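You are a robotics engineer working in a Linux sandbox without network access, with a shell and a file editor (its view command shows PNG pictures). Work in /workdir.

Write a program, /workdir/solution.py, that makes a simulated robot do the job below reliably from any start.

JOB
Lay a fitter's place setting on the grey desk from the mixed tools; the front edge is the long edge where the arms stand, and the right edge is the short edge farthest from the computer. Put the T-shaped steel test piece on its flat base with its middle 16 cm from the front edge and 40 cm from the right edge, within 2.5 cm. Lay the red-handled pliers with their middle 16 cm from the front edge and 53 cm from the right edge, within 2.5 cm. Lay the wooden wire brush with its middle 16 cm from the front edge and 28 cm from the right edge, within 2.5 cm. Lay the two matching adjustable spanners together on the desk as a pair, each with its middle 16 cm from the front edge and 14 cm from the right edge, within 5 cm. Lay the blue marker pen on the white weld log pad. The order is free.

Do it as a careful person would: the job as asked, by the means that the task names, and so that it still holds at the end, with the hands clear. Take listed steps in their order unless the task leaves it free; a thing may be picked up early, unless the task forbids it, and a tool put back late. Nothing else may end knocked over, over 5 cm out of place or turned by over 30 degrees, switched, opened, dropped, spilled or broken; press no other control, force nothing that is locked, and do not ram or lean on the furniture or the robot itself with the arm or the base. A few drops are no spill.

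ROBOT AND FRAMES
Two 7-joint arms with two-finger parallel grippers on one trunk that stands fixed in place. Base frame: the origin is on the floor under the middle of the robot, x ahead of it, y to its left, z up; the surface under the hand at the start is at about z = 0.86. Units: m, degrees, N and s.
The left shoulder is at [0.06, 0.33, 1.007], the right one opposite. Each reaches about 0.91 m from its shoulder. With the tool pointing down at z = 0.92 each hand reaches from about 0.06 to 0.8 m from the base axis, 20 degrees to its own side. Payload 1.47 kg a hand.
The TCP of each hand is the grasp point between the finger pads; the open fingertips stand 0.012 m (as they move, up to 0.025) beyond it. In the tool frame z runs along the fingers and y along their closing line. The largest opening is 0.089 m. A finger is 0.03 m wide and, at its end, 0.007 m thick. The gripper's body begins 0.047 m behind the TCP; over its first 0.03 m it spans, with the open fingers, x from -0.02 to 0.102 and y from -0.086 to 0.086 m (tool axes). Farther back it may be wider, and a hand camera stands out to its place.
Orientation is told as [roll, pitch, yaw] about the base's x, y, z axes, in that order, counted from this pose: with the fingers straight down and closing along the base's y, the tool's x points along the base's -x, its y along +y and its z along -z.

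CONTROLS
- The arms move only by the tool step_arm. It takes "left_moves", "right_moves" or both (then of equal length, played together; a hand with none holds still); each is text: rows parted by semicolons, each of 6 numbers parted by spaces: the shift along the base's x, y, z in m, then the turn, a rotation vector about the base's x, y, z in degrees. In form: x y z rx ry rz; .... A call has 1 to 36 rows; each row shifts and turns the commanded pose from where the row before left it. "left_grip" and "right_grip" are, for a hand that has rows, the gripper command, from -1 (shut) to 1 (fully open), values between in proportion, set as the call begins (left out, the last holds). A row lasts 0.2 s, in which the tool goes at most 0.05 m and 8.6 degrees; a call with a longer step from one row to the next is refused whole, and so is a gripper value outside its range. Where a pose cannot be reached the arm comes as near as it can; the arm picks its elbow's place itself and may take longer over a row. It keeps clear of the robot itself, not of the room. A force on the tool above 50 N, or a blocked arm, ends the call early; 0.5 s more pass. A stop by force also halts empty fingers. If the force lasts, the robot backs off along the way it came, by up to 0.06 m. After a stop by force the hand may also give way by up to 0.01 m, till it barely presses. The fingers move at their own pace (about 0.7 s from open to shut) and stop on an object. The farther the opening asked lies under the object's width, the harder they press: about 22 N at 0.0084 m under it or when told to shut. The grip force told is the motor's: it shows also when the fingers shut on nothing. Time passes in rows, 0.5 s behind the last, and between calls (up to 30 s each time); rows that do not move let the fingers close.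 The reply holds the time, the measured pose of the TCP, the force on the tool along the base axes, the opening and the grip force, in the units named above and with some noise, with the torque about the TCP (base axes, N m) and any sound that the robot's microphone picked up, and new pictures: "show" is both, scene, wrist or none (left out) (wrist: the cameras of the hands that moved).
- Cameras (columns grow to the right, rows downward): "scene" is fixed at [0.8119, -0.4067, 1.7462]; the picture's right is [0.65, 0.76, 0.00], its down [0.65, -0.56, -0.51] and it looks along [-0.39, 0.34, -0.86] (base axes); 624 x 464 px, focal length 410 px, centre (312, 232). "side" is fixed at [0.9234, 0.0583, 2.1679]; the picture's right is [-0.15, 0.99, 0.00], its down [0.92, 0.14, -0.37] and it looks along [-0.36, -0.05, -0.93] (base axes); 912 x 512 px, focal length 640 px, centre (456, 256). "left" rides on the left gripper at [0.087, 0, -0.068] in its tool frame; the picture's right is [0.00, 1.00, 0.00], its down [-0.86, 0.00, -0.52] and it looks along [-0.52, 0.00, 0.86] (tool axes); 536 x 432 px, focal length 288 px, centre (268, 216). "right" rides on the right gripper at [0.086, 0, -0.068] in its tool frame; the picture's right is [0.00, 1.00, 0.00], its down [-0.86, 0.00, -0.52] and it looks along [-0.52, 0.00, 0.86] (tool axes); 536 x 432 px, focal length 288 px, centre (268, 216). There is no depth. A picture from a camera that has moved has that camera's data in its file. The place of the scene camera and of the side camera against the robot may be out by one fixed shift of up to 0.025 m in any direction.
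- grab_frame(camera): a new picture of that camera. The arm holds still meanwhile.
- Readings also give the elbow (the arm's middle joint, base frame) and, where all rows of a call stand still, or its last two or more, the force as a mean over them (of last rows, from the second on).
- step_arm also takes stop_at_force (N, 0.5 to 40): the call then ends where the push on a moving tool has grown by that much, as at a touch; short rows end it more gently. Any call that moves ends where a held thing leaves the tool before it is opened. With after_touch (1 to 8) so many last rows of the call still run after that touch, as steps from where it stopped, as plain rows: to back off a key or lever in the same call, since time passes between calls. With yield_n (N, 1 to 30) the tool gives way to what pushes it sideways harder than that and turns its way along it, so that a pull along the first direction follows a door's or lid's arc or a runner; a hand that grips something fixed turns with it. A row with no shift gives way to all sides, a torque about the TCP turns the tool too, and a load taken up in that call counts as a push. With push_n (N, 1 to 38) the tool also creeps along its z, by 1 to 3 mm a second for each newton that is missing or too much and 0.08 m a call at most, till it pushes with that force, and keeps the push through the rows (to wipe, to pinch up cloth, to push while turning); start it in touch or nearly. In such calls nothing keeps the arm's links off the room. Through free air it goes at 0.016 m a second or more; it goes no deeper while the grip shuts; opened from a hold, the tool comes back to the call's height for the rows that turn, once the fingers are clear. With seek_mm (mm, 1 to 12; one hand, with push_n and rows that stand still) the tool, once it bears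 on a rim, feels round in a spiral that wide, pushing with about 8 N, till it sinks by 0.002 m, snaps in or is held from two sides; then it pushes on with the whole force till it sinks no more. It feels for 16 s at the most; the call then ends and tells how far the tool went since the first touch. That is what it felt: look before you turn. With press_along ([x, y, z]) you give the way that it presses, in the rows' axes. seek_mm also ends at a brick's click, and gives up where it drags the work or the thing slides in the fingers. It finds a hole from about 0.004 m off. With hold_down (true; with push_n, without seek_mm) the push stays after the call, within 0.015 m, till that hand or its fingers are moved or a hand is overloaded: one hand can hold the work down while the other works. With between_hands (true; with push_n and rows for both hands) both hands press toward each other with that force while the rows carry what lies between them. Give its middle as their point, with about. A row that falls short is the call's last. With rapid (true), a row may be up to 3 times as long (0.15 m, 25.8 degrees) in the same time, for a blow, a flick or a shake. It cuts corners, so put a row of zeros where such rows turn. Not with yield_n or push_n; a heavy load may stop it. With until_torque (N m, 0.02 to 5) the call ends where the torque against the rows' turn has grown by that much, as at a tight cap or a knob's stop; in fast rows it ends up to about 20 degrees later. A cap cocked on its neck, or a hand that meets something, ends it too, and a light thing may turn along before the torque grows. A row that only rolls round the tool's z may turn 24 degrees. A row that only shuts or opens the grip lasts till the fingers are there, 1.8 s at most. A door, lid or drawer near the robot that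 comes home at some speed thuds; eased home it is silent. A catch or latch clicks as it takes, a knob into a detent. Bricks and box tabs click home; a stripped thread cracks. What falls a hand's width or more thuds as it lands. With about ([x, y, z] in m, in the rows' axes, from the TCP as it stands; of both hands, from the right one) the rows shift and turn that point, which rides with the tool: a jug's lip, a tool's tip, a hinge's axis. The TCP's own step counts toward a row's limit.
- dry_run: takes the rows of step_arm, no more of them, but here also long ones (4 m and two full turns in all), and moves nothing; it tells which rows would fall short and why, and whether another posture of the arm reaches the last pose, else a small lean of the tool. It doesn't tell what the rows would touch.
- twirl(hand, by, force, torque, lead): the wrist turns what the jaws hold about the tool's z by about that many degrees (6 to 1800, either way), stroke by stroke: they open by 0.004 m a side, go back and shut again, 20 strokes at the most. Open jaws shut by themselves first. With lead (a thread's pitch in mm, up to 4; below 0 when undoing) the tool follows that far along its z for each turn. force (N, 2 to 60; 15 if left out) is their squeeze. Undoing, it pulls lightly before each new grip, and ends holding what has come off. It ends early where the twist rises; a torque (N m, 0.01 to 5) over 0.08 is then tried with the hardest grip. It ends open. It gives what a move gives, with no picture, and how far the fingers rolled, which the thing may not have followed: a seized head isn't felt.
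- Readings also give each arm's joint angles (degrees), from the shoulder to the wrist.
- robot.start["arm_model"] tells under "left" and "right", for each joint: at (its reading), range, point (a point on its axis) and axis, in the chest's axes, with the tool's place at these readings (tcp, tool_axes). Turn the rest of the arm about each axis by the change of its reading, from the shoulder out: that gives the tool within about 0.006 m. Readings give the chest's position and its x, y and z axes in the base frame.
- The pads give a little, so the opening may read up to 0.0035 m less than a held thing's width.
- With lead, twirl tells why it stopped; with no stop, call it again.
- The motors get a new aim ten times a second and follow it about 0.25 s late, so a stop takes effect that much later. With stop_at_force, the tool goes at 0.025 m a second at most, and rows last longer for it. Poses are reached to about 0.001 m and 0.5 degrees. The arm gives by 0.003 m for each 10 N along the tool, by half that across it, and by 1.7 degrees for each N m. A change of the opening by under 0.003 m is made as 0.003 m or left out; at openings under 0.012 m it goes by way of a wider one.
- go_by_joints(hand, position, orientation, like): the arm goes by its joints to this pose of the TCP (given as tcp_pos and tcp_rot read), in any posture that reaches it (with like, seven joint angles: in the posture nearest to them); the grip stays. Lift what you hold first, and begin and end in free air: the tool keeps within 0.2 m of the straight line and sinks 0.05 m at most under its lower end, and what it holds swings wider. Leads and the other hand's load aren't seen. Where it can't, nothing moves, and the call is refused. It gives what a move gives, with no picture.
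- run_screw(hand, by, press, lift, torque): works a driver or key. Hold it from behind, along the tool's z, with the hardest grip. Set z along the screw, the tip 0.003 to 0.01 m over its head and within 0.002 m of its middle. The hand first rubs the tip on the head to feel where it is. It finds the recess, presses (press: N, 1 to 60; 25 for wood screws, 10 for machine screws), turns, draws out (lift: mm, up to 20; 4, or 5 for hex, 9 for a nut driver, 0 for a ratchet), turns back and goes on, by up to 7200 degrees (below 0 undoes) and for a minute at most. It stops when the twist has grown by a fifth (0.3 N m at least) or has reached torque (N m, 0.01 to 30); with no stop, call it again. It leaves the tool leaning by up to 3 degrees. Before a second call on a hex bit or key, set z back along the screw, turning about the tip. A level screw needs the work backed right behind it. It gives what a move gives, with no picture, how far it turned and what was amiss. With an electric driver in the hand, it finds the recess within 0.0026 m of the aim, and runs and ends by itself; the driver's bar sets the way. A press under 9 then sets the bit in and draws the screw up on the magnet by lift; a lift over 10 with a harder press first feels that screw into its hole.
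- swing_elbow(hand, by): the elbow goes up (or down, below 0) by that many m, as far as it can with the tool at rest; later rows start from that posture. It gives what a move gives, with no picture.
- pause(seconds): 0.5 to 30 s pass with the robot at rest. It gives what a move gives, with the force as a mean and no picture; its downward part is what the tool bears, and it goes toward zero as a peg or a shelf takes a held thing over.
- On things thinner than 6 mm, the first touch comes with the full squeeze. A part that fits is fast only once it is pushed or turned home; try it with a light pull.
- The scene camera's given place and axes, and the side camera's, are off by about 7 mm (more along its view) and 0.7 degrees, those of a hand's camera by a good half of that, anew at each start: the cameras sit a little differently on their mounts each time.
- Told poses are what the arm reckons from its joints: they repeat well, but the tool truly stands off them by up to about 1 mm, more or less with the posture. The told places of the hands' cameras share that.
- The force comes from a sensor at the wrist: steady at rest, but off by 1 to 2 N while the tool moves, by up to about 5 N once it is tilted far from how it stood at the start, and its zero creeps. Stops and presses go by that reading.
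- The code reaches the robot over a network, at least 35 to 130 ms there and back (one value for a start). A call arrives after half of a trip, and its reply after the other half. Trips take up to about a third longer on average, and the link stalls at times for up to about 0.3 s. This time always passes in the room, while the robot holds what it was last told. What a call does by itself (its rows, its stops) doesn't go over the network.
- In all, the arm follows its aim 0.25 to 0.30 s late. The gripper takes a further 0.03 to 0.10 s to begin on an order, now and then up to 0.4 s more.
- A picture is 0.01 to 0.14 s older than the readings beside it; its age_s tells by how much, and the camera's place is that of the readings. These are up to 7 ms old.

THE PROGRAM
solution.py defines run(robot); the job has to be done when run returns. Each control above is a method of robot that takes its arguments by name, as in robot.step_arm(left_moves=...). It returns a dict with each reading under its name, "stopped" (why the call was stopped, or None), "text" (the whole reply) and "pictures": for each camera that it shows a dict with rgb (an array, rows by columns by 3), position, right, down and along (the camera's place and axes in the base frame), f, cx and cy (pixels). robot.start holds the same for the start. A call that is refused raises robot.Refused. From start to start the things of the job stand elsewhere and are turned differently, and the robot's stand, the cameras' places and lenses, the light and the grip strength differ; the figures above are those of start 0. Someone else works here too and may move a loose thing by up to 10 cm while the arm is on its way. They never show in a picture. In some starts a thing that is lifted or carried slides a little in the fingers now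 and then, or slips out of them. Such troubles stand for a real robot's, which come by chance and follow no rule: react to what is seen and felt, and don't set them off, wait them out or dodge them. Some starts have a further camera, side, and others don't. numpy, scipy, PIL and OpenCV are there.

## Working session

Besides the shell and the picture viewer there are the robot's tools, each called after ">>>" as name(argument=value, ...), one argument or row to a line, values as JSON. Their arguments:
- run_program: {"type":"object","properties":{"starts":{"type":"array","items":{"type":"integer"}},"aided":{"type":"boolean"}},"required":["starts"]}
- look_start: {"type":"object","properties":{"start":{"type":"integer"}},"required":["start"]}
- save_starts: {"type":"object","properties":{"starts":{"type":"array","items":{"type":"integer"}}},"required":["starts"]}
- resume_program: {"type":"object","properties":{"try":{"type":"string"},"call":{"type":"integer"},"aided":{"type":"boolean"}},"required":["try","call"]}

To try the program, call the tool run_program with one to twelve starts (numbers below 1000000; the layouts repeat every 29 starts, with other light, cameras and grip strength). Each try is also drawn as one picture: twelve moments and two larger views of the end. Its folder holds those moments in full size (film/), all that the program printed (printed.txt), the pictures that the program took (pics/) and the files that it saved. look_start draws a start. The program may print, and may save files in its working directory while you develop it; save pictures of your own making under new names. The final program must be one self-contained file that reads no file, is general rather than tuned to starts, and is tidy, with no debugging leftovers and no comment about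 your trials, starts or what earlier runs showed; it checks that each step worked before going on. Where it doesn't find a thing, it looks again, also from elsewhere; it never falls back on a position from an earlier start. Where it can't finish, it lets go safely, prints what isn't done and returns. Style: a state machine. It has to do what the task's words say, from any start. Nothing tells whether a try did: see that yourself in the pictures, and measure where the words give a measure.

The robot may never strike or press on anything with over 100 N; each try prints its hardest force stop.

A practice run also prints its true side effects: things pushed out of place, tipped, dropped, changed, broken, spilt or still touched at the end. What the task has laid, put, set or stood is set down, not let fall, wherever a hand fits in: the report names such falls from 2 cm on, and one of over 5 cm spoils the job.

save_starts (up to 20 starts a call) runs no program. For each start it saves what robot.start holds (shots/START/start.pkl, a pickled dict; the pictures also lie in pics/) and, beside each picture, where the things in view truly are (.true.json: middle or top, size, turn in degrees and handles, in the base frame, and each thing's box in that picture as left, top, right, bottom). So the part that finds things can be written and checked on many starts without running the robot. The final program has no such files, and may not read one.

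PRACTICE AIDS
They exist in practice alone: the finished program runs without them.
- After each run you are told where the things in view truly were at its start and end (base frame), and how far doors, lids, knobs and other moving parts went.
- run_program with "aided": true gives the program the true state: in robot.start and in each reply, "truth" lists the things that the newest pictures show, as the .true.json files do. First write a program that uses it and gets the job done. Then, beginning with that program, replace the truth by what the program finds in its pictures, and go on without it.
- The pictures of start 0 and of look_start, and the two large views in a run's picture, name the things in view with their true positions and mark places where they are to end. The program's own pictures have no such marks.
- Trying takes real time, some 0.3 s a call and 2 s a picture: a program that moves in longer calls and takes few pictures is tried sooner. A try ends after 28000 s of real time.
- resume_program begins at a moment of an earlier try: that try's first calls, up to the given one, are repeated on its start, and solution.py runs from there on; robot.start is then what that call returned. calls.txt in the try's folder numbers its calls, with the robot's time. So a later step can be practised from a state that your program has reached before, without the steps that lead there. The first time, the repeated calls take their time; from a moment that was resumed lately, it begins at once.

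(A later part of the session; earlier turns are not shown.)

```bash
cd /workdir && cat src/a_base.py src/b_view.py src/c_kinds.py
```

```text
"""Lay a fitter's place setting on the grey desk.

The hand cameras find the desk and the tools by their outlines and colours. A state machine then
takes one tool after another to its place and looks again after every step.
Lengths are in metres, angles in degrees, and everything is told in the base frame.
"""
from collections import Counter
from dataclasses import dataclass, field
from enum import Enum, auto

import cv2
import numpy as np
from scipy.spatial.transform import Rotation

DESK_Z = 0.86
DESK_DEPTH, DESK_WIDTH = 0.68, 0.825
HANDS = ("left", "right")
SIDE = {"left": 1, "right": -1}
FULLY_OPEN = 0.089


# ---------------------------------------------------------------------------------------------
# Geometry. A flat pose is (x, y, yaw); a hand pose is (x, y, z, roll, pitch, yaw).

def wrap(angle, period=360):
    return (angle + period / 2) % period - period / 2


def rotation(roll_pitch_yaw):
    return Rotation.from_euler("xyz", roll_pitch_yaw, degrees=True).as_matrix()


def tool_axes(roll_pitch_yaw):
    """The tool's x, y and z axes as columns."""
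    return rotation(roll_pitch_yaw) * [-1, 1, -1]


def to_base(poses, points):
    """Points (m, 2) of a thing's own frame, for flat poses (..., 3); gives (..., m, 2)."""
    poses, points = np.asarray(poses, float)[..., None, :], np.atleast_2d(points)
    cos, sin = np.cos(np.radians(poses[..., 2])), np.sin(np.radians(poses[..., 2]))
    return np.stack([poses[..., 0] + cos * points[:, 0] - sin * points[:, 1],
                     poses[..., 1] + sin * points[:, 0] + cos * points[:, 1]], -1)


def to_own(pose, points):
    """Base points (..., 2) in the frame of a flat pose."""
    return (np.asarray(points) - pose[:2]) @ rotation([0, 0, pose[2]])[:2, :2]


def over_desk(desk, points, margin):
    own = to_own(desk, points)
    return np.all((own > margin) & (own < np.array([DESK_DEPTH, DESK_WIDTH]) - margin), -1)


def at_height(points, z):
    return np.concatenate([points, np.full(points.shape[:-1] + (1,), z)], -1)


def lattice(*axes):
    """All combinations of the values along each axis, one to a row."""
    return np.stack(np.meshgrid(*axes, indexing="ij"), -1).reshape(-1, len(axes))


def climb(score, start, step, rounds):
    """The best parameters near start, by ever finer lattices; score(rows, scale) rates rows."""
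    best = np.array(start, float)
    around = lattice(*[np.arange(-2, 3)] * len(best)) * step
    for scale in 0.5 ** np.arange(rounds):
        trials = best + around * scale
        best = trials[np.argmax(score(trials, scale))]
    return best


# ---------------------------------------------------------------------------------------------
# Hand cameras

# Straight pieces of an open finger's silhouette: tool x, y beyond the pad, z (mm).
FINGER_SILHOUETTE = [((15.1, 7.8, -5), (14.9, 7.6, 8)), ((14.5, 7.5, 10.6), (14.5, 3, 10.6)),
                     ((10, 0.7, 11.1), (-11, 0.7, 11.1)), ((-14.9, 0.3, 7), (-14.9, 0.3, -12))]

# Logarithms of red over green and of blue over green, taken against the grey of the desk.
COLOURS = {"red": lambda r, b: (r - 0.35) / 0.2,
           "wood": lambda r, b: np.minimum((r - 0.08) / 0.08, (-b - 0.08) / 0.08),
           "blue": lambda r, b: (b - r - 0.3) / 0.2,
           "yellow": lambda r, b: np.minimum((-b - 0.1) / 0.15, (0.15 - r) / 0.05),
           "grey": lambda r, b: (0.3 - np.abs(r - b)) / 0.1}


def tip_length(opening):
    """How far the fingertips stand beyond the TCP: they swing on links."""
    return 0.025 - 0.059 + np.sqrt(0.059 ** 2 - (opening / 2 - 0.0075) ** 2)


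def lookup(image, pixels):
    """Bilinear values of an image at pixels (..., m, 2); zero outside it."""
    flat = pixels.reshape(-1, pixels.shape[-2], 2).astype(np.float32)
    values = cv2.remap(image, flat, None, cv2.INTER_LINEAR, borderMode=cv2.BORDER_CONSTANT)
    return values.reshape(pixels.shape[:-1] + (-1,))


class Shot:
    """A picture of a hand camera with the state of that hand."""

    def __init__(self, reply, hand):
        picture = reply["pictures"][hand]
        self.hand = hand
        self.rgb = np.asarray(picture["rgb"], np.float32)
        self.position = np.array(picture["position"], float)
        self.axes = np.array([picture[axis] for axis in ("right", "down", "along")], float)
        self.focal = picture["f"]
        self.centre = np.array([picture["cx"], picture["cy"]]) - 0.5
        self.tcp = np.array(reply[hand + "_tcp_pos"], float)
        self.tool = tool_axes(reply[hand + "_tcp_rot"])
        self.opening = reply[hand + "_grip_width"]

    def in_camera(self, points):
        return (points - self.position) @ self.axes.T

    def pixels(self, in_camera):
        return in_camera[..., :2] / np.maximum(in_camera[..., 2:], 0.01) * self.focal + self.centre

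    def finger_points(self, points, side):
        """Base points of a finger, given as tool x, y beyond its pad and z."""
        points = (points + [0, self.opening / 2, 0]) * [1, side, 1]
        return self.tcp + points @ self.tool.T


class Mount:
    """How a hand camera truly sits and tints, measured on its pictures of the open fingers."""

    def __init__(self, shots):
        grey = np.mean([shot.rgb.mean(2) for shot in shots], 0)
        shot = shots[0]
        ends = np.array(FINGER_SILHOUETTE) / 1000
        points = np.linspace(ends[:, 0], ends[:, 1], 10, axis=1)
        points = shot.in_camera(np.array([shot.finger_points(points, side) for side in (-1, 1)]))
        along = np.gradient(shot.pixels(points), axis=2) * np.array([1, -1])[:, None, None, None]
        outward = (along[..., ::-1] * [1, -1]).reshape(-1, 2)
        outward /= np.linalg.norm(outward, axis=1, keepdims=True)
        points = points.reshape(-1, 3)

        def contrast(trials, scale):
            moved = points - trials[:, None, :3]
            moved[..., :2] += np.radians(trials[:, None, 3:]) * moved[..., 1::-1] * [-1, 1]
            pixels, width = shot.pixels(moved), max(0.7, 6 * scale)
            soft = cv2.GaussianBlur(grey, (0, 0), width)
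            step = lookup(soft, pixels + width * outward) - lookup(soft, pixels - width * outward)
            return step.mean((1, 2))

        fit = climb(contrast, np.zeros(4), [0.003, 0.003, 0.005, 0.6], 7)
        self.shift, self.twist = fit[:3], fit[3]
        above_fingers = np.concatenate([shot.rgb[:250:5, ::5].reshape(-1, 3) for shot in shots])
        bright = above_fingers[above_fingers.sum(1) > np.median(above_fingers.sum(1))]
        self.tint = np.median(bright / bright.mean(1, keepdims=True), 0)


class View:
    """A shot made ready for matching: corrected camera, and layers of edges and colours."""

    def __init__(self, shot, mount):
        self.shot = shot
        shot.position = shot.position + mount.shift @ shot.axes
        shot.axes = rotation([0, 0, mount.twist]) @ shot.axes
        self.shrink(min(1.0, (shot.position[2] - DESK_Z) / shot.focal / 0.0011))
        rgb = shot.rgb / mount.tint + 10
        light = np.log(rgb.mean(2))
        logs = np.log(cv2.GaussianBlur(rgb, (0, 0), 0.8))
        red, blue = logs[..., 0] - logs[..., 1], logs[..., 2] - logs[..., 1]
        self.seen = self.beside_fingers()
        self.layers = {name: np.clip(rule(red, blue), 0, 1) for name, rule in COLOURS.items()}
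        self.layers["edge"], self.layers["busy"] = self.edges([light, red, blue])
        self.layers["white"] = np.clip((light - np.median(light[self.seen > 0])) / 0.2, 0, 1)
        self.layers["dark"] = np.clip((cv2.GaussianBlur(light, (0, 0), 6) - light) / 0.2, 0, 1)

    def keep_to(self, desk):
        """Add a layer without the desk's own edges and those beyond it, for the grey things."""
        shot = self.shot
        rows, columns = np.indices(self.seen.shape)
        offset = (np.stack([columns, rows], -1) - shot.centre) / shot.focal
        rays = at_height(offset, 1.0) @ shot.axes
        length = (shot.position[2] - DESK_Z) / np.maximum(-rays[..., 2:], 1e-3)
        inside = over_desk(desk, shot.position[:2] + length * rays[..., :2], 0.008)
        self.layers["inner edge"] = self.layers["edge"] * inside[..., None]
        self.layers["busy"] *= inside

    def shrink(self, factor):
        """Close pictures are made coarser, so that edges are as wide in all of them."""
        shot, factor = self.shot, max(0.5, np.round(8 * factor) / 8)
        shot.rgb = cv2.resize(shot.rgb, None, fx=factor, fy=factor, interpolation=cv2.INTER_AREA)
        shot.focal, shot.centre = shot.focal * factor, (shot.centre + 0.5) * factor - 0.5

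    def beside_fingers(self):
        shot = self.shot
        tip = tip_length(shot.opening)
        hull = np.r_[lattice([-0.018, 0.018], [-0.002, 0.011], [tip + 0.002, tip - 0.03]),
                     lattice([-0.018, 0.02], [-0.012, 0.035], [tip - 0.05])]
        seen = np.zeros(shot.rgb.shape[:2], np.float32)
        seen[1:int(0.92 * len(seen)), 1:-1] = 1
        for side in (-1, 1):
            pixels = shot.pixels(shot.in_camera(shot.finger_points(hull, side)))
            cv2.fillConvexPoly(seen, cv2.convexHull(pixels.round().astype(np.int32)), 0)
        return cv2.erode(seen, np.ones((5, 5), np.uint8))

    def edges(self, channels):
        """Each pixel's edge as (cos, sin) of twice its normal's angle on a level plane."""
        def gradient_tensor(blur):
            gradients = (np.gradient(cv2.GaussianBlur(one, (0, 0), blur)) for one in channels)
            return sum((right + 1j * down) ** 2 for down, right in gradients)

        shot, tensor = self.shot, gradient_tensor(0.9)
        normal, steep = np.angle(tensor) / 2, np.sqrt(np.abs(tensor))
        sharp = np.maximum(0, steep - np.sqrt(np.abs(gradient_tensor(5))))
        floor = max(0.01, 2 * np.median(steep[self.seen > 0]))
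        crest = steep / (cv2.dilate(steep, np.ones((5, 5), np.uint8)) + 1e-6)
        strength = sharp ** 2 / (sharp ** 2 + floor ** 2) * np.minimum(1, 1.4 * crest)
        rows, columns = np.indices(steep.shape)
        across = np.stack([np.cos(normal), np.sin(normal)], -1)
        offset = (np.stack([columns, rows], -1) - shot.centre) / shot.focal
        plane = np.dstack([across, -(across * offset).sum(-1)]) @ shot.axes
        angle = 2 * np.arctan2(plane[..., 1], plane[..., 0])
        edge = np.dstack([np.cos(angle), np.sin(angle)]) * strength[..., None]
        busy = sharp ** 2 / (sharp ** 2 + (3 * floor) ** 2)
        return edge.astype(np.float32), busy.astype(np.float32)


def blend(views, layer, points):
    """A layer's values at base points (..., m, 3), near views counting most, and what is seen."""
    total = weights = 0
    for view in views:
        in_camera = view.shot.in_camera(points)
        pixels = view.shot.pixels(in_camera)
        distance = np.linalg.norm(in_camera, axis=-1, keepdims=True)
        steep = view.shot.position[2] - points[..., 2:] > 0.45 * distance
        weight = lookup(view.seen, pixels) * (steep & (in_camera[..., 2:] > 0.02)) / distance ** 4
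        total, weights = total + weight * lookup(view.layers[layer], pixels), weights + weight
    return total / (weights + 1e-6), weights[..., 0] > 1e-3


# ---------------------------------------------------------------------------------------------
# What the things look like. Shapes are in mm, with x along the thing and its middle at 0.

@dataclass
class Cue:
    """Points of a thing, at a height over the desk, where a layer of the views should answer."""
    layer: str
    height: float
    points: np.ndarray
    normals: np.ndarray
    weight: float
    least: float

    def expected(self, yaws):
        if not self.layer.endswith("edge"):
            return np.ones(np.shape(yaws) + (len(self.points), 1))
        angles = 2 * np.radians(self.normals + np.asarray(yaws)[..., None])
        return np.stack([np.cos(angles), np.sin(angles)], -1)


def along_lines(lines, spacing):
    points, normals = [], []
    for line in lines:
        for a, b in zip(np.array(line[:-1], float), np.array(line[1:], float)):
            count = max(1, round(np.linalg.norm(b - a) / spacing))
            points += [a + (b - a) * (i + 0.5) / count for i in range(count)]
            normals += [np.degrees(np.arctan2(*(b - a)[::-1])) + 90] * count
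    return np.array(points) / 1000, np.array(normals)


def trace(layer, height, lines, weight, least, spacing=5):
    return Cue(layer, height / 1000, *along_lines(lines, spacing), weight, least)


def mirrored(line):
    return [(x, -y) for x, y in line]


def both_sides(*lines):
    return [*lines, *map(mirrored, lines)]


def box(x0, x1, y0, y1):
    return [(x0, y0), (x1, y0), (x1, y1), (x0, y1), (x0, y0)]


@dataclass(eq=False)
class Shape:
    """One way in which a thing can lie: how it then looks, and how it is taken."""
    cues: list
    blocks: list  # its bulk, as boxes (x0, x1, y0, y1, height)
    odds: float = 1.0  # weighs its score against the thing's other shapes
    grip: tuple = (0, 0)  # where it is taken, across y
    shifts: tuple = (0,)  # how far along x from there that may be
    width: float = 0  # between the shut fingers
    give: float = 0  # how much wider it is before they shut
    tips: float = 0  # the fingertips' height in the grip
    roll: float = 0  # the hand's largest lean across it
    balance: float = 0  # the x at which a push from the side does not turn it

    def __post_init__(self):
        for length in ("blocks", "grip", "shifts", "width", "give", "tips", "balance"):
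            setattr(self, length, np.array(getattr(self, length)) / 1000)

    @property
    def height(self):
        return self.blocks[:, 4].max()

    @property
    def coloured(self):
        return any(cue.layer in ("red", "wood", "blue") for cue in self.cues)

    def footprint(self, spacing=0.012):
        def spread(low, high):
            return np.linspace(low, high, int((high - low) / spacing) + 2)
        return np.concatenate([lattice(spread(x0, x1), spread(y0, y1))
                               for x0, x1, y0, y1, _ in self.blocks])


@dataclass(eq=False)
class Kind:
    """A kind of thing; period is the turn after which it looks the same."""
    name: str
    shapes: list
    count: int = 1
    period: int = 360


def spanner(flip, odds):
    handle = [[(38, 12), (20, 10), (-10, 9), (-60, 10), (-94, 11), (-102, 7), (-104, 1),
               (-102, -5), (-94, -9), (-60, -8), (-10, -8.5), (20, -10), (38, -12)]]
    head = [[(48, -14), (39, 0), (38, 12), (44, 22), (54, 25), (70, 27), (88, 21), (100, 12),
             (105, 2), (76, 10)],
            [(72, -3), (98, -12), (94, -21), (82, -28), (70, -26), (64, -21), (50, -16)]]
    jaws = [[(50, 8), (95, 8)], [(50, -4), (95, -4)], [(60, -15), (90, -15)]]
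    cues = [trace("inner edge", 8, map(flip, handle), 0.55, 0.22),
            trace("inner edge", 12, map(flip, head), 0.45, 0.15, 4),
            trace("busy", 14, map(flip, jaws), 0.15, 0.3, 7),
            trace("grey", 10, [[(-90, 0), (90, 0)]], 0.1, 0.6, 9)]
    return Shape(cues, [(-104, 40, -11, 11, 11), (40, 104, -28, 28, 16)], odds,
                 grip=(3, 0), shifts=(0, -15), width=22, tips=1.5, roll=4, balance=25)


def pliers(splay):
    """Open pliers are taken nearer to their hinge, where they fit between the fingers."""
    def swung(line, way):
        return to_base([*hinge, way * splay / 2], line - hinge)

    hinge, flare = np.array([46, 0]), np.tan(np.radians(splay / 2))
    handle = [(14, 6), (0, 9), (-20, 12), (-50, 15), (-83, 14), (-86, 20), (-83, 26), (-50, 27),
              (-20, 26), (0, 24), (16, 20), (14, 6)]
    neck, jaw = [(17, 16), (34, 10)], [(45, 12), (68, 12), (86, 6), (86, 0)]
    sleeve = [(-80, 20), (-50, 21), (-20, 19), (11, 14)]
    cues = [trace("edge", 8, both_sides(swung(handle, -1), swung(neck, -1), swung(jaw, 1)),
                  0.7, 0.3),
            trace("red", 10, both_sides(swung(sleeve, -1)), 0.3, 0.6, 7)]
    halves = [(-87, -35, 28 + 133 * flare), (-35, 18, 28 + 81 * flare), (18, 87, 15 + 41 * flare)]
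    return Shape(cues, [(x0, x1, -half, half, 16) for x0, x1, half in halves],
                 grip=(8 + splay / 2, 0), shifts=(0,) if splay else (0, -15, -30),
                 width=49, give=130 * flare, tips=2, roll=4)


def brush(cues, half_width, height, **handling):
    return Shape(cues, [(-133, 133, -half_width, half_width, height)], grip=(35, 0),
                 shifts=(0, -15, 15, -30), **handling)


def brush_on_bristles():
    wood = [[(-115, 0), (125, 0)], *both_sides([(15, 9), (115, 9)])]
    cues = [trace("edge", 39, BRUSH_OUTLINE, 0.7, 0.3), trace("wood", 38, wood, 0.3, 0.5, 7)]
    return brush(cues, 15, 40, width=30, tips=14, roll=16)


def brush_on_back():
    cues = [trace("edge", 15, BRUSH_OUTLINE, 0.7, 0.3),
            trace("wood", 14, both_sides([(-115, 4), (-30, 4)]), 0.2, 0.5, 7),
            trace("busy", 26, both_sides([(15, 6), (115, 6)]), 0.25, 0.2, 7)]
    return brush(cues, 15, 40, width=30, tips=3, roll=8)


def brush_on_side(flip):
    outline = [(-133, 12), (-128, 19), (-90, 19), (0, 16), (122, 15), (132, 11), (132, 5),
               (122, 0), (0, 1), (-128, 5), (-133, 12)]
    bristles = [flip([(15, -8), (115, -8)]), flip([(15, -14), (115, -14)])]
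    cues = [trace("edge", 23, [flip(outline)], 0.7, 0.3),
            trace("wood", 25, [flip([(-120, 12), (120, 8)])], 0.1, 0.5, 7),
            trace("busy", 24, bristles, 0.3, 0.25, 7), trace("grey", 24, bristles, 0.05, 0.5, 9)]
    return brush(cues, 21, 31, width=37, tips=6, roll=8)


def marker():
    barrel = box(-67, 67, -9, 9)
    cues = [trace("edge", 9, [barrel, [(-59, -9), (-59, 9)], [(20, -9), (20, 9)]], 0.6, 0.3),
            trace("blue", 14, both_sides([(24, 2), (63, 2)]), 0.3, 0.5, 7),
            trace("grey", 14, both_sides([(-54, 3), (15, 3)]), 0.1, 0.5, 7),
            trace("inner edge", 9, [barrel], 0.1, 0.35, 7)]
    return Shape(cues, [(-68, 68, -10, 10, 19)],
                 shifts=(0, -20, 20, -45, 45), width=18, tips=3, roll=12)


def steel_tee():
    cues = [trace("inner edge", 5, both_sides([(-60, 35), (60, 35)]), 0.3, 0.15),
            trace("inner edge", 5, [[(-60, -35), (-60, 35)], [(60, -35), (60, 35)]], 0.3, 0.2, 4),
            trace("inner edge", 45, [box(-60, 60, 2, 8)], 0.4, 0.15),
            trace("yellow", 6, [[(-48, -20), (-30, -20)], [(-46, -27), (-28, -27)]], 0.15, 0),
            trace("grey", 6, [[(-50, 20), (50, 20)], [(-20, -20), (50, -20)]], 0.1, 0.6, 9)]
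    return Shape(cues, [(-60, 60, -35, 35, 7), (-60, 60, 1, 9, 45)],
                 grip=(0, 5), shifts=(0, -15, 15, -30), width=6, tips=16, roll=12)


def writing_pad():
    cues = [trace("edge", 12, [box(-105, 105, -75, 75)], 1.0, 0.6, 8),
            trace("white", 12, [box(-97, 97, -67, 67)], 0.2, 0, 12)]
    return Shape(cues, [(-105, 105, -75, 75, 12)])


def plain_spanner():
    ends = both_sides([(-87, 0), (-84, 7), (-77, 10), (-70, 8)],
                      [(60, 8), (66, 13), (75, 15), (85, 11)], [(85, 7), (71, 6), (69, 0)])
    cues = [trace("inner edge", 5, both_sides([(-66, 6), (30, 6), (60, 8)]), 0.5, 0.25),
            trace("inner edge", 5, ends, 0.5, 0.2, 3),
            trace("grey", 5, [[(-60, 0), (60, 0)]], 0.1, 0.6, 9)]
    return Shape(cues, [(-87, 60, -9, 9, 9), (60, 87, -15, 15, 9)])


def hex_key():
    outline = [[(-47, -18), (43, -18), (47, -14), (47, 18)],
               [(-47, -13), (40, -13), (42, -11), (42, 18)]]
    cues = [trace("inner edge", 3, outline, 1.0, 0.45, 4),
            trace("dark", 3, [[(-44, -15.5), (45, -15.5), (45, 14)]], 0.2, 0.4)]
    return Shape(cues, [(-47, 47, -18, -13, 5), (42, 47, -18, 18, 5)])


BRUSH_OUTLINE = both_sides([(-133, 0), (-130, 7), (-122, 10.5), (-80, 11), (-20, 9), (-5, 11),
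                            (10, 15), (115, 15), (127, 10), (133, 0)])
SPANNER = Kind("adjustable spanner", [spanner(list, 1.0), spanner(mirrored, 0.9)], count=2)
PLIERS = Kind("pliers", [pliers(splay) for splay in range(0, 37, 6)])
BRUSH = Kind("wire brush", [brush_on_bristles(), brush_on_back(), brush_on_side(list),
                            brush_on_side(mirrored)])
MARKER = Kind("marker pen", [marker()])
TEST_PIECE = Kind("steel test piece", [steel_tee()])
PAD = Kind("weld log pad", [writing_pad()], period=180)
PAD_HEIGHT = PAD.shapes[0].height

TOOLS = (PLIERS, BRUSH, MARKER, SPANNER, TEST_PIECE)
NEEDED = (PAD, *TOOLS)
KINDS = (*NEEDED, Kind("plain spanner", [plain_spanner()]), Kind("hex key", [hex_key()]))

# The desk's own frame begins at its front right corner: x from the front, y from the right edge.
DESK_OUTLINE = [trace("edge", 0, [box(1, 1000 * DESK_DEPTH - 1, 2, 1000 * DESK_WIDTH - 1)],
                      1, 0.3, 9)]
```

```bash
cd /workdir && cat src/d_find.py src/e_places.py
```

```text
# ---------------------------------------------------------------------------------------------
# Finding things in the views

SEARCH_RANGE = 0.13
SURE, LIKELY, POSSIBLE = 0.8, 0.45, 0.38


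@dataclass(eq=False)
class Thing:
    """A thing as seen; floor is the height over the desk of what it lies on."""
    kind: Kind
    shape: Shape
    pose: np.ndarray
    floor: float = 0.0
    score: float = 0.0

    def update(self, seen):
        self.shape, self.pose, self.floor, self.score = seen.shape, seen.pose, seen.floor, seen.score

    def moved_to(self, pose, floor=0.0):
        return Thing(self.kind, self.shape, pose, floor)

    def covers(self, pose, spacing=0.012):
        """Base points all over the thing, were it at a flat pose."""
        return to_base(pose, self.shape.footprint(spacing))

    def height_at(self, points, margin=0.0):
        own, height = to_own(self.pose, points), 0.0
        for x0, x1, y0, y1, top in self.shape.blocks:
            inside = ((np.abs(own[..., 0] - (x0 + x1) / 2) <= (x1 - x0) / 2 + margin)
                      & (np.abs(own[..., 1] - (y0 + y1) / 2) <= (y1 - y0) / 2 + margin))
            height = np.maximum(height, inside * (self.floor + top))
        return height

    def share_on(self, other, margin=0.0):
        """Which share of this thing's footprint lies within the other's."""
        return np.mean(other.height_at(self.covers(self.pose), margin) > 0)


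def cue_answers(views, cues, poses, floor=0.0):
    """How well each cue answers at each pose, and which share of it is seen."""
    answers, shares = [], []
    for cue in cues:
        points = at_height(to_base(poses, cue.points), DESK_Z + floor + cue.height)
        values, seen = blend(views, cue.layer, points)
        total = (values * cue.expected(poses[:, 2])).sum((1, 2))
        answers.append(total / np.maximum(seen.sum(1), 0.5 * len(cue.points)))
        shares.append(seen.mean(1))
    return np.array(answers), np.array(shares)


def share_seen(views, thing):
    return blend(views, "grey", at_height(thing.covers(thing.pose), DESK_Z + thing.floor))[1].mean()


def refine(views, cues, pose, floor=0.0, step=(0.002, 0.002, 1.5)):
    """The best pose near the given one, its score, and whether every cue bears it out."""
    views = [view for view in views if cue_answers([view], cues[:2], pose[None], floor)[1].any()]
    if not views:
        return pose, 0.0, False
    weights = np.array([cue.weight for cue in cues])
    pose = climb(lambda poses, _: weights @ cue_answers(views, cues, poses, floor)[0],
                 pose, step, 4)
    answers = cue_answers(views, cues, pose[None], floor)[0][:, 0]
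    return pose, weights @ answers, np.all(answers >= [cue.least for cue in cues])


def propose(views, cues, low, high, yaws, count, floor=0.0, cell=0.004):
    """Likely poses with their origin between low and high, from top views of the layers."""
    turned = [to_base(np.c_[0 * yaws, 0 * yaws, yaws], cue.points) for cue in cues]
    corners = np.concatenate([points.reshape(-1, 2) for points in turned])
    first, size = corners.min(0), np.round(np.ptp(corners, axis=0) / cell).astype(int) + 1
    shape = np.ceil((high - low) / cell).astype(int) + 1
    halves = np.moveaxis(np.indices(2 * (shape + size - 1)), 0, -1) * cell / 2 + low + first
    scores = np.zeros((len(yaws), *shape), np.float32)
    for cue, points in zip(cues, turned):
        top_view = blend(views, cue.layer, at_height(halves, DESK_Z + floor + cue.height))[0]
        top_view = np.atleast_3d(cv2.GaussianBlur(top_view.astype(np.float32), (0, 0), 0.8))
        top_view = np.ascontiguousarray(top_view[::2, ::2])
        indices = np.round((points - first) / cell).astype(int)
        for score, index, expected in zip(scores, indices, cue.expected(yaws)):
            pattern = np.zeros((*size, top_view.shape[2]), np.float32)
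            np.add.at(pattern, tuple(index.T), expected * cue.weight / len(index))
            score += cv2.matchTemplate(top_view, pattern, cv2.TM_CCORR)
    poses = []
    for _ in range(count):
        turn, row, column = np.unravel_index(np.argmax(scores), scores.shape)
        poses.append(np.r_[low + cell * np.array([row, column]), yaws[turn]])
        alike = np.abs(wrap(yaws - yaws[turn])) < 25
        scores[alike, max(0, row - 15):row + 16, max(0, column - 15):column + 16] = -1
    return poses


def fit_shape(views, kind, shape, pose, floor):
    """The thing that lies so at about this pose, and whether every cue bears it out."""
    pose, score, borne_out = refine(views, shape.cues, pose, floor)
    return Thing(kind, shape, pose, floor, score * shape.odds), borne_out


def refit(view, thing):
    """The best fit of a thing close to its pose, however poor."""
    fits = [fit_shape([view], thing.kind, shape, thing.pose, thing.floor)[0]
            for shape in thing.kind.shapes]
    return max(fits, key=lambda fit: fit.score)


def floor_at(kind, pose, things):
    """The height over the desk of what a thing at a flat pose lies on."""
    pads = [thing for thing in things if thing.kind is PAD is not kind]
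    return PAD_HEIGHT * any(pad.height_at(pose[:2]) > 0 for pad in pads)


def unexplained(fits, known):
    """The fits, best first, that lie neither on a known thing nor on a better fit."""
    kept = []
    for fit in sorted(fits, key=lambda fit: -fit.score):
        others = [thing for thing in known + kept if not (thing.kind is PAD and fit.shape.coloured)]
        if all(fit.share_on(other, 0.012) < 0.5 for other in others):
            kept.append(fit)
    return kept


def find(views, kind, middle, half_size, known, desk):
    """The further things of a kind within half_size of a point, best first.

    The rarer shapes are tried only where the usual one leaves a doubt."""
    areas = [(np.asarray(middle), np.asarray(half_size), 0.0)]
    if kind is MARKER:
        areas += [(pad.pose[:2], 0.11, PAD_HEIGHT) for pad in known if pad.kind is PAD
                  and np.all(np.abs(pad.pose[:2] - middle) < np.add(half_size, 0.11))]
    wanted = kind.count - sum(thing.kind is kind for thing in known)
    yaws, found = np.arange(0.0, kind.period, 5), []
    for shape in kind.shapes:
        for centre, half, least_floor in areas:
            for pose in propose(views, shape.cues, centre - half, centre + half, yaws,
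                                2 + 3 * kind.count, least_floor):
                floor = floor_at(kind, pose, known)
                if over_desk(desk, pose[:2], 0.0) and floor >= least_floor:
                    fit, borne_out = fit_shape(views, kind, shape, pose, floor)
                    found += [fit] if borne_out else []
        found = unexplained(found, known)
        if shape is kind.shapes[0] and sum(fit.score > SURE for fit in found) >= wanted:
            break
    return found


def find_all(views, desk):
    middle = to_base(desk, [DESK_DEPTH / 2, DESK_WIDTH / 2])[0]
    half_size = np.abs(to_base(desk, lattice([0, DESK_DEPTH], [0, DESK_WIDTH])) - middle).max(0)
    things = []
    for kind in KINDS:
        things += find(views, kind, middle, half_size, things, desk)[:kind.count]
    return things


def find_desk(views):
    """The flat pose of the desk's front right corner, or None."""
    rough = propose(views, DESK_OUTLINE, np.array([0.05, -0.7]), np.array([0.5, -0.15]),
                    np.arange(-12.0, 12.5, 1.0), 3)
    fits = [refine(views, DESK_OUTLINE, pose, step=(0.002, 0.002, 0.3)) for pose in rough]
    pose, _, borne_out = max(fits, key=lambda fit: fit[1])
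    return pose if borne_out else None


def differ(kind, pose, other):
    """Whether two flat poses of a thing lie too far apart for one plan to serve both."""
    return (np.linalg.norm(pose[:2] - other[:2]) > 0.014
            or abs(wrap(pose[2] - other[2], kind.period)) > 7)


def still_there(view, thing):
    fit = refit(view, thing)
    return fit.score > POSSIBLE and not differ(thing.kind, thing.pose, fit.pose)


def find_near(view, expected, others, desk):
    """Where a thing is seen around the pose at which it is expected, or None."""
    def likelihood(fit):
        turned = abs(wrap(fit.pose[2] - expected.pose[2], fit.kind.period)) > 60
        return fit.score - 0.12 * turned - 0.6 * np.linalg.norm(fit.pose[:2] - expected.pose[:2])

    fits = find([view], expected.kind, expected.pose[:2], SEARCH_RANGE, others, desk)
    unmoved = refit(view, expected)
    fits += [unmoved] if unmoved.score > LIKELY else []
    return max(fits, key=likelihood, default=None)


# ---------------------------------------------------------------------------------------------
# Where the things belong

FROM_FRONT = 0.16
FROM_RIGHT = {PLIERS: 0.53, TEST_PIECE: 0.40, BRUSH: 0.28, SPANNER: 0.14}
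ALLOWED = {PLIERS: 0.025, TEST_PIECE: 0.025, BRUSH: 0.025, SPANNER: 0.05}
PAIR_SPACING = 0.064


@dataclass
class Goal:
    pose: np.ndarray
    cost: float
    floor: float = 0.0


class Scene:
    """The desk and the things on it, as last seen."""

    def __init__(self, desk, things):
        self.desk, self.things = desk, things

    def all_of(self, *kinds):
        return [thing for thing in self.things if thing.kind in kinds]

    def missing(self):
        return [kind for kind in NEEDED if len(self.all_of(kind)) < kind.count]

    def on_desk(self, from_front, from_right, yaw=0.0):
        return np.r_[to_base(self.desk, [from_front, from_right])[0], self.desk[2] + yaw]

    def off_place(self, thing):
        place = self.on_desk(FROM_FRONT, FROM_RIGHT[thing.kind])
        return np.linalg.norm(thing.pose[:2] - place[:2])

    def in_place(self, thing, reserve=0.01):
        """Whether a tool lies as asked, with a reserve for the error of sight."""
        if thing.kind is MARKER:
            ends = to_base(thing.pose, [(-0.068, 0), (0.068, 0)])
            return any(np.all(pad.height_at(ends, 0.01 - reserve) > 0) for pad in self.all_of(PAD))
        alone = all(thing.share_on(other) < 0.04 for other in self.things if other is not thing)
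        return alone and self.off_place(thing) <= ALLOWED[thing.kind] - reserve

    def out_of_place(self, reserve=0.01):
        return [thing for thing in self.all_of(*TOOLS) if not self.in_place(thing, reserve)]

    def goals(self, thing):
        """The poses at which a tool may end, the neatest the cheapest."""
        if thing.kind is MARKER:
            return [Goal(np.r_[to_base(pad.pose, [along, 0])[0], pad.pose[2] + yaw],
                         3 * abs(along) + (wrap(yaw, 180) / 100) ** 2, PAD_HEIGHT)
                    for pad in self.all_of(PAD) for along in (0, -0.025, 0.025)
                    for yaw in range(0, 360, 15)]
        sides, yaws = [(0, 0)], [(0, 0), (180, 0)]
        if thing.kind is TEST_PIECE:
            yaws += [(90, 0.3), (270, 0.3)]
        if thing.kind is SPANNER:
            sides = [(-PAIR_SPACING / 2, 0), (PAIR_SPACING / 2, 0.1)]
            for mate in self.all_of(SPANNER):
                if mate is not thing and self.in_place(mate):
                    turn = mate.pose[2] - self.desk[2]
                    yaws = [(yaw, 1.5 * (abs(wrap(yaw - turn)) > 90)) for yaw, _ in yaws]
        shifts = [(0, 0), (0, -0.006), (0, 0.006), (-0.01, 0), (0.01, 0)]
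        return [Goal(self.on_desk(FROM_FRONT + dx, FROM_RIGHT[thing.kind] + side + dy, yaw),
                     side_cost + yaw_cost + 60 * np.hypot(dx, dy))
                for side, side_cost in sides for yaw, yaw_cost in yaws for dx, dy in shifts]

    def halts(self, thing):
        """Free spots from which a tool can be taken anew, the handiest the cheapest."""
        goal = min(self.goals(thing), key=lambda goal: goal.cost, default=None)
        if goal is None:
            return []
        shoulder = SHOULDERS["left" if goal.pose[1] > 0 else "right"][:2]
        others = [other for other in self.things if other is not thing]
        others += [other.moved_to(place.pose) for other in self.out_of_place()
                   if other.kind is not thing.kind for place in self.goals(other)[:1]]
        relief, halts = Relief(others, self.desk, 0.025), []
        for spot in lattice(np.arange(0.12, 0.56, 0.06), np.arange(0.06, 0.76, 0.06),
                            np.arange(0, 360, 30)):
            pose = self.on_desk(*spot)
            points = thing.covers(pose)
            turn = abs(wrap(pose[2] - goal.pose[2], 360 if thing.kind is SPANNER else 180))
            reach = np.linalg.norm(pose[:2] - shoulder)
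            if (0.3 < reach < 0.72 and turn <= 120 and over_desk(self.desk, points, 0.015).all()
                    and not relief.at(points).any()):
                way = sum(np.linalg.norm(pose[:2] - end[:2]) for end in (goal.pose, thing.pose))
                halts.append(Goal(pose, 0.3 + 0.5 * way + 0.002 * turn))
        return halts


class Relief:
    """A map of the heights over the desk, with every thing grown by a margin.

    What lies more than a little beyond the far edge or the front edge counts as a wall."""
    CELL = 0.004

    def __init__(self, things, desk, margin):
        self.first = desk[:2] - 0.3
        cells = np.moveaxis(np.indices((325, 360)), 0, -1) * self.CELL + self.first
        from_front = to_own(desk, cells)[..., 0]
        self.heights = 1.0 * ((from_front < -0.09) | (from_front > DESK_DEPTH + 0.045))
        for thing in things:
            row, column = np.maximum(0, ((thing.pose[:2] - self.first) / self.CELL).astype(int) - 45)
            near = np.s_[row:row + 91, column:column + 91]
            self.heights[near] = np.maximum(self.heights[near], thing.height_at(cells[near], margin))

    def at(self, points):
        index = np.round((points[..., :2] - self.first) / self.CELL).astype(int)
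        index = np.clip(index, 0, np.array(self.heights.shape) - 1)
        return self.heights[index[..., 0], index[..., 1]]
```

```bash
cd /workdir && cat src/f_plan.py
```

```text
# ---------------------------------------------------------------------------------------------
# What the arms can reach

SHOULDERS = {hand: np.array([0.06, 0.33 * SIDE[hand], 1.007]) for hand in HANDS}
UPPER_ARM, FOREARM = 0.298, 0.351
WRIST_BEHIND_TCP, WRIST_ASIDE = 0.247, 0.076
SPAN_LIMITS = (0.15, 0.643)
TWIST_LIMIT = 168
# A cabinet stands behind the left arm: that elbow may go this far behind the desk's front edge.
ELBOW_ROOM = 0.33


def shoulder_to_wrist(hand, poses):
    along = tool_axes(poses[:, 3:])[..., 2]
    reach = poses[:, :3] - WRIST_BEHIND_TCP * along - SHOULDERS[hand]
    aside = reach - along * (reach * along).sum(-1, keepdims=True)
    return reach - WRIST_ASIDE * aside / np.linalg.norm(aside, axis=-1, keepdims=True)


def elbow_x(hand, wrists):
    """How far ahead the raised elbow stands, allowing for its swing outward."""
    span = np.linalg.norm(wrists, axis=-1)
    bend = np.clip((UPPER_ARM ** 2 + span ** 2 - FOREARM ** 2) / (2 * UPPER_ARM * span), -1, 1)
    outward = UPPER_ARM * np.cos(np.arcsin(wrists[:, 2] / span) + np.arccos(bend))
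    bearing = np.arctan2(SIDE[hand] * wrists[:, 1], wrists[:, 0])
    return SHOULDERS[hand][0] + outward * np.cos(bearing) - 0.12 * np.maximum(0, np.sin(bearing))


def easy_yaw(hand, poses):
    """The hand's yaw with its last joint at mid-range: the camera points away from the shoulder."""
    outward = poses[..., :2] - SHOULDERS[hand][:2]
    return np.degrees(np.arctan2(outward[..., 1], outward[..., 0])) + 180 * SIDE[hand]


def unwound(hand, poses, twist=0.0):
    """The same hand poses, with the yaw counted so that the wrist's twist is near the given one."""
    poses, near = poses.copy(), easy_yaw(hand, poses) + twist
    poses[..., 5] = near + wrap(poses[..., 5] - near)
    return poses


def has_room(hand, poses, front_edge, spare=0.0):
    wrists = shoulder_to_wrist(hand, poses)
    span = np.linalg.norm(wrists, axis=-1)
    free = (hand == "right") | (elbow_x(hand, wrists) > front_edge - ELBOW_ROOM)
    return free & (span > SPAN_LIMITS[0]) & (span < SPAN_LIMITS[1] - spare)


def strain(hand, poses, front_edge):
    """A cost for working near the limits of the arm; infinite beyond them."""
    span = np.linalg.norm(shoulder_to_wrist(hand, poses), axis=-1)
    twist = np.abs(poses[:, 5] - easy_yaw(hand, poses))
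    cost = (8 * np.maximum(0, span - 0.62) + 4 * np.maximum(0, 0.22 - span)
            + 0.008 * np.maximum(0, twist - 125))
    return np.where(has_room(hand, poses, front_edge) & (twist < TWIST_LIMIT), cost, np.inf)


def eased(hand, pose, front_edge):
    """The hand pose, shifted from or toward the shoulder as far as the arm needs to have room."""
    outward = np.r_[pose[:2] - SHOULDERS[hand][:2], np.zeros(4)]
    shifts = sorted(np.arange(-40, 41) * 0.005, key=abs)
    trials = pose + np.outer(shifts, outward / np.linalg.norm(outward))
    return trials[np.argmax(has_room(hand, trials, front_edge, spare=0.012))]


def backed_off(pose, distance):
    """The hand pose drawn back along the fingers."""
    return pose - distance * np.r_[tool_axes(pose[3:])[:, 2], 0, 0, 0]


def raised(poses, height):
    return poses + np.array([0, 0, height, 0, 0, 0])


def in_steps(corners, step):
    """The points after the first of a path through corners, at most a step apart."""
    return np.concatenate([np.linspace(a, b, int(np.linalg.norm((b - a) / step)) + 2)[1:]
                           for a, b in zip(corners[:-1], corners[1:])])


# ---------------------------------------------------------------------------------------------
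# Planning a move: the hand, its grip on the thing, the goal and the route

FINGER_PLAYS = (0.009, 0.004)
TUG_OPENING = 0.07
LEAST_LIFT, SAFE_LIFT = 0.028, 0.045
# Flat things go first, so that nothing has to be lifted high over the tall ones.
TURN = {SPANNER: 0.0, PLIERS: 0.3, MARKER: 0.5, BRUSH: 0.9, TEST_PIECE: 0.9}


def hand_outline(opening):
    """Points on the fingers, the palm and the camera, in the tool frame."""
    tip, points = tip_length(opening), []
    for behind_tip, thickness in ((0, 0.008), (0.018, 0.011), (0.033, 0.028), (0.05, 0.042)):
        across = opening / 2 + np.linspace(0, thickness, 3)
        points.append(lattice([-0.014, 0, 0.014], np.r_[across, -across], [tip - behind_tip]))
    points.append(lattice(np.linspace(-0.02, 0.102, 7), np.linspace(-0.04, 0.04, 5), [-0.047]))
    points.append(lattice([-0.045, 0.115], np.linspace(-0.05, 0.05, 5), [-0.077]))
    return np.concatenate(points)


def depth_of_tips(axes, openings):
    """How far under the TCP the lowest corner of a fingertip comes."""
    corners = [lattice([-0.0135, 0.0135], [-half - 0.006, half + 0.006], [tip_length(2 * half)])
               for half in np.array(openings) / 2]
    return -(axes[:, 2] @ np.concatenate(corners).T).min(1)


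def grips_for(shape, opening):
    """Hand poses in the thing's frame (z over its floor) that take it, and their costs.

    The hand leans to reach far or near things; its lowest corner then sets its height."""
    shift, roll, pitch, flip = lattice(shape.shifts, np.arange(-shape.roll, shape.roll + 1, 4),
                                       np.arange(-21, 43, 7), [0, 180]).T
    axes = tool_axes(np.c_[roll, pitch, flip])
    bite = min(0.01, (shape.height - shape.tips) / 3)
    contact = np.c_[-0.009 * np.clip(pitch / 15, -1, 1), 0 * pitch, 0 * pitch + 0.025 - bite]
    place = shape.grip + np.c_[shift, 0 * shift] - np.einsum("nij,nj->ni", axes, contact)[:, :2]
    height = shape.tips + depth_of_tips(axes, [shape.width, opening])
    costs = 15 * np.abs(shift) + 0.3 * np.abs(roll) / shape.roll + 0.006 * np.abs(pitch)
    return np.c_[place, height, roll, pitch, flip], costs


def hooks_for(shape):
    """Hand poses with both fingers behind the thing's side, to draw it nearer, and their costs."""
    side, pitch = lattice([-1, 1], np.arange(7, 43, 7)).T
    angles = np.c_[0 * pitch, pitch, -90 * side]
    axes = tool_axes(angles)
    behind = shape.blocks[:, 3].max() + 0.005 + shape.blocks[-1, 4] * np.tan(np.radians(pitch))
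    near_edge = axes @ [-0.015, 0, tip_length(TUG_OPENING)]
    place = np.c_[0 * side + shape.balance, side * behind] - near_edge[:, :2]
    return np.c_[place, 0.002 + depth_of_tips(axes, [TUG_OPENING]), angles], 0.004 * pitch


def hand_poses(grips, pose, floor):
    """Hand poses for grips (n, 6) on a thing at a flat pose."""
    return np.c_[to_base(pose, grips[:, :2]), grips[:, 2:] + [DESK_Z + floor, 0, 0, pose[2]]]


@dataclass
class Plan:
    """pick and place are hand poses; route holds those in between. A tug lifts nothing."""
    thing: Thing
    hand: str
    grip: np.ndarray
    opening: float
    goal: Goal
    pick: np.ndarray
    place: np.ndarray
    cost: float
    route: list = field(default_factory=list)
    tug: bool = False

    def clear_of(self, pose):
        """The hand pose from which the fingers slide onto the thing."""
        return backed_off(pose, self.thing.shape.height - self.thing.shape.tips + 0.012)

    def thing_at(self, pose):
        """The flat pose of the thing in this grip, with the hand at a pose."""
        yaw = pose[5] - self.grip[5]
        return np.r_[to_base(np.r_[pose[:2], yaw], -self.grip[:2])[0], yaw]

    def aim(self):
        """Aim at the thing where it was last seen."""
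        pick = hand_poses(self.grip[None], self.thing.pose, self.thing.floor)[0]
        pick[5] = self.pick[5] + wrap(pick[5] - self.pick[5])
        self.pick, self.route[0] = pick, np.r_[pick[:2], self.route[0][2], pick[3:]]


class Planner:
    """Plans the move of one thing among the others, shunning grips like those of failed plans."""

    def __init__(self, scene, thing, failed):
        self.scene, self.thing = scene, thing
        self.failed = [plan for plan in failed if plan.thing.kind is thing.kind]
        others = [other for other in scene.things if other is not thing]
        self.tight, self.wide = (Relief(others, scene.desk, margin) for margin in (0.002, 0.01))

    def strain(self, hand, poses):
        return strain(hand, poses, self.scene.desk[0])

    def rate(self, hand, grips, opening, pose, floor):
        """The hand poses of grips on the thing at a flat pose, and what they cost there."""
        poses = unwound(hand, hand_poses(grips, pose, floor))
        costs = np.maximum(self.strain(hand, poses), self.strain(hand, raised(poses, LEAST_LIFT)))
        reached = np.isfinite(costs)
        if reached.any():
            axes = tool_axes(poses[reached, 3:]).transpose(0, 2, 1)
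            points = poses[reached, None, :3] + hand_outline(opening) @ axes
            heights = points[..., 2] - DESK_Z + 0.001
            costs[reached] += np.where((self.tight.at(points) > heights).any(1), np.inf,
                                       0.3 * (self.wide.at(points) > heights).any(1))
        return poses, costs

    def picks(self, hand, grips, costs, opening):
        """The grips that this hand can take on the thing where it lies: grips, poses and costs."""
        poses, there = self.rate(hand, grips, opening, self.thing.pose, self.thing.floor)
        costs = costs + there
        for plan in self.failed:
            apart = np.linalg.norm((poses - plan.pick) / np.repeat([0.03, 15], 3), axis=1)
            costs += (plan.hand == hand) * 0.6 * np.exp(-apart ** 2)
        chosen = np.argsort(costs)[:min(100, np.isfinite(costs).sum())]
        return grips[chosen], poses[chosen], costs[chosen]

    def is_free(self, goal):
        points = self.thing.covers(goal.pose, 0.006)
        return self.tight.at(points).max() <= goal.floor

    def options(self, goals, opening):
        """The best grips of either hand for each goal, the cheapest first."""
        plans, choice = [], grips_for(self.thing.shape, opening)
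        for hand in HANDS:
            grips, picks, costs = self.picks(hand, *choice, opening)
            for goal in goals if len(grips) else []:
                places, totals = self.rate(hand, grips, opening, goal.pose, goal.floor)
                totals += costs + goal.cost + 0.001 * np.abs(places[:, 5] - picks[:, 5])
                for flip in (0, 180):
                    among = np.where(grips[:, 5] == flip, totals, np.inf)
                    best = np.argmin(among)
                    if np.isfinite(among[best]):
                        plans.append(Plan(self.thing, hand, grips[best], opening, goal,
                                          picks[best], places[best], totals[best]))
        return sorted(plans, key=lambda plan: plan.cost)

    def add_route(self, plan):
        """Give the plan the route that keeps the thing lowest and least over other things."""
        thing, desk = self.thing, self.scene.desk
        bulk = hand_outline(thing.shape.width) @ tool_axes(plan.grip[3:]).T + plan.grip[:3]
        points = np.r_[at_height(thing.shape.footprint(spacing=0.015), 0.0),
                       bulk[bulk[:, 2] < 0.05][::2]]
        flat = to_own(plan.grip[[0, 1, 5]], points[:, :2])
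        start, end = plan.pick[[0, 1, 5]], plan.place[[0, 1, 5]]
        vias = to_base(desk, lattice(np.arange(0.08, 0.62, 0.06), np.arange(0.08, 0.78, 0.06)))
        vias = np.r_[vias, np.linspace(start[:2], end[:2], 7)]
        lengths = np.linalg.norm(vias - start[:2], axis=1) + np.linalg.norm(vias - end[:2], axis=1)
        middle, best = (start[2] + end[2]) / 2, np.inf
        for via, length in zip(vias[np.argsort(lengths)], np.sort(lengths)):
            if length >= best:
                break
            for yaws in ((middle, middle), (start[2],) * 2, (end[2],) * 2, (start[2], end[2])):
                corners = np.array([start, [*via, yaws[0]], [*via, yaws[1]], end])
                path = in_steps(corners, np.array([0.025, 0.025, 10]))
                swept = to_base(path, flat)
                lift = max(LEAST_LIFT + thing.floor,
                           (self.wide.at(swept) - points[:, 2]).max() + 0.018)
                over = (self.tight.at(swept) > points[:, 2] + plan.goal.floor).any(1).sum()
                off_desk = (~over_desk(desk, path[:, :2], 0.03)).sum()
                cost = (length + 12 * (lift - LEAST_LIFT) + 2 * (lift > SAFE_LIFT)
                        + 0.1 * (over + off_desk) + 0.05 * (yaws[0] != yaws[1]))
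                if cost < best and lift < 0.2:
                    poses = np.tile(raised(plan.grip, DESK_Z + lift), (len(path) + 4, 1))
                    poses[:, [0, 1, 5]] = np.r_[corners, path]
                    if np.isfinite(self.strain(plan.hand, poses)).all():
                        best, plan.route = cost, list(poses[:4])
        plan.cost += 0.5 * best

    def carries(self, goals, count):
        """So many plans, to different goals or by different grips, that carry the thing."""
        goals, plans = list(filter(self.is_free, goals)), []
        width = self.thing.shape.width + self.thing.shape.give
        for extra, play in enumerate(FINGER_PLAYS):
            tried = []
            for plan in self.options(goals, min(width + 2 * play, FULLY_OPEN)):
                if len(tried) < count and not any(is_like(plan, other) for other in tried):
                    plan.cost += 0.5 * extra
                    self.add_route(plan)
                    tried.append(plan)
            plans = [plan for plan in tried if plan.route]
            if plans:
                break
        return plans

    def tugs(self):
        """Plans that draw a flat thing sideways over the desk, toward a shoulder."""
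        thing, plans = self.thing, []
        for hand in HANDS if thing.shape.height < 0.02 and not thing.floor else ():
            for grip, pick, cost in zip(*self.picks(hand, *hooks_for(thing.shape), TUG_OPENING)):
                for way in np.arange(0.01, 0.125, 0.01):
                    ahead = to_base(thing.pose, [0, -np.sign(grip[1]) * way])[0]
                    goal = Goal(np.r_[ahead, thing.pose[2]], 1.2 + way)
                    points = thing.covers(goal.pose)
                    place, there = self.rate(hand, grip[None], TUG_OPENING, goal.pose, 0.0)
                    if self.wide.at(points).any() or np.isinf(there[0]):
                        break
                    if way > 0.045 and over_desk(self.scene.desk, points, 0.0).all():
                        plans.append(Plan(thing, hand, grip, TUG_OPENING, goal, pick, place[0],
                                          cost + goal.cost, [pick], tug=True))
        best = min(plans, key=lambda plan: plan.cost, default=None)
        return [plan for plan in plans if plan.grip is best.grip][::2]


def is_like(plan, other):
    return (plan.hand == other.hand and abs(plan.place[5] - other.place[5]) < 20
            and np.linalg.norm(plan.place[:2] - other.place[:2]) < 0.05)


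def cost_to_follow(scene, plan):
    """The cost of the move that takes the thing on from where a plan leaves it."""
    moved = plan.thing.moved_to(plan.goal.pose)
    later = Scene(scene.desk, [moved if thing is plan.thing else thing for thing in scene.things])
    sequels = Planner(later, moved, []).carries(later.goals(moved), 2)
    return min((sequel.cost for sequel in sequels), default=4.0)


def best_plan(scene, things, failed):
    """The best plan to move one of the things to its place or nearer to it, or None."""
    def rank(plan):
        return plan.cost + TURN[plan.thing.kind]

    planners = [Planner(scene, thing, failed) for thing in things]
    plans = [plan for planner in planners for plan in planner.carries(scene.goals(planner.thing), 4)]
    if min((plan.cost for plan in plans), default=np.inf) > 1.5:
        for planner in planners:
            for plan in planner.carries(scene.halts(planner.thing), 6) + planner.tugs():
                plan.cost += cost_to_follow(scene, plan)
                plans.append(plan)
    return min(plans, key=rank, default=None)
```

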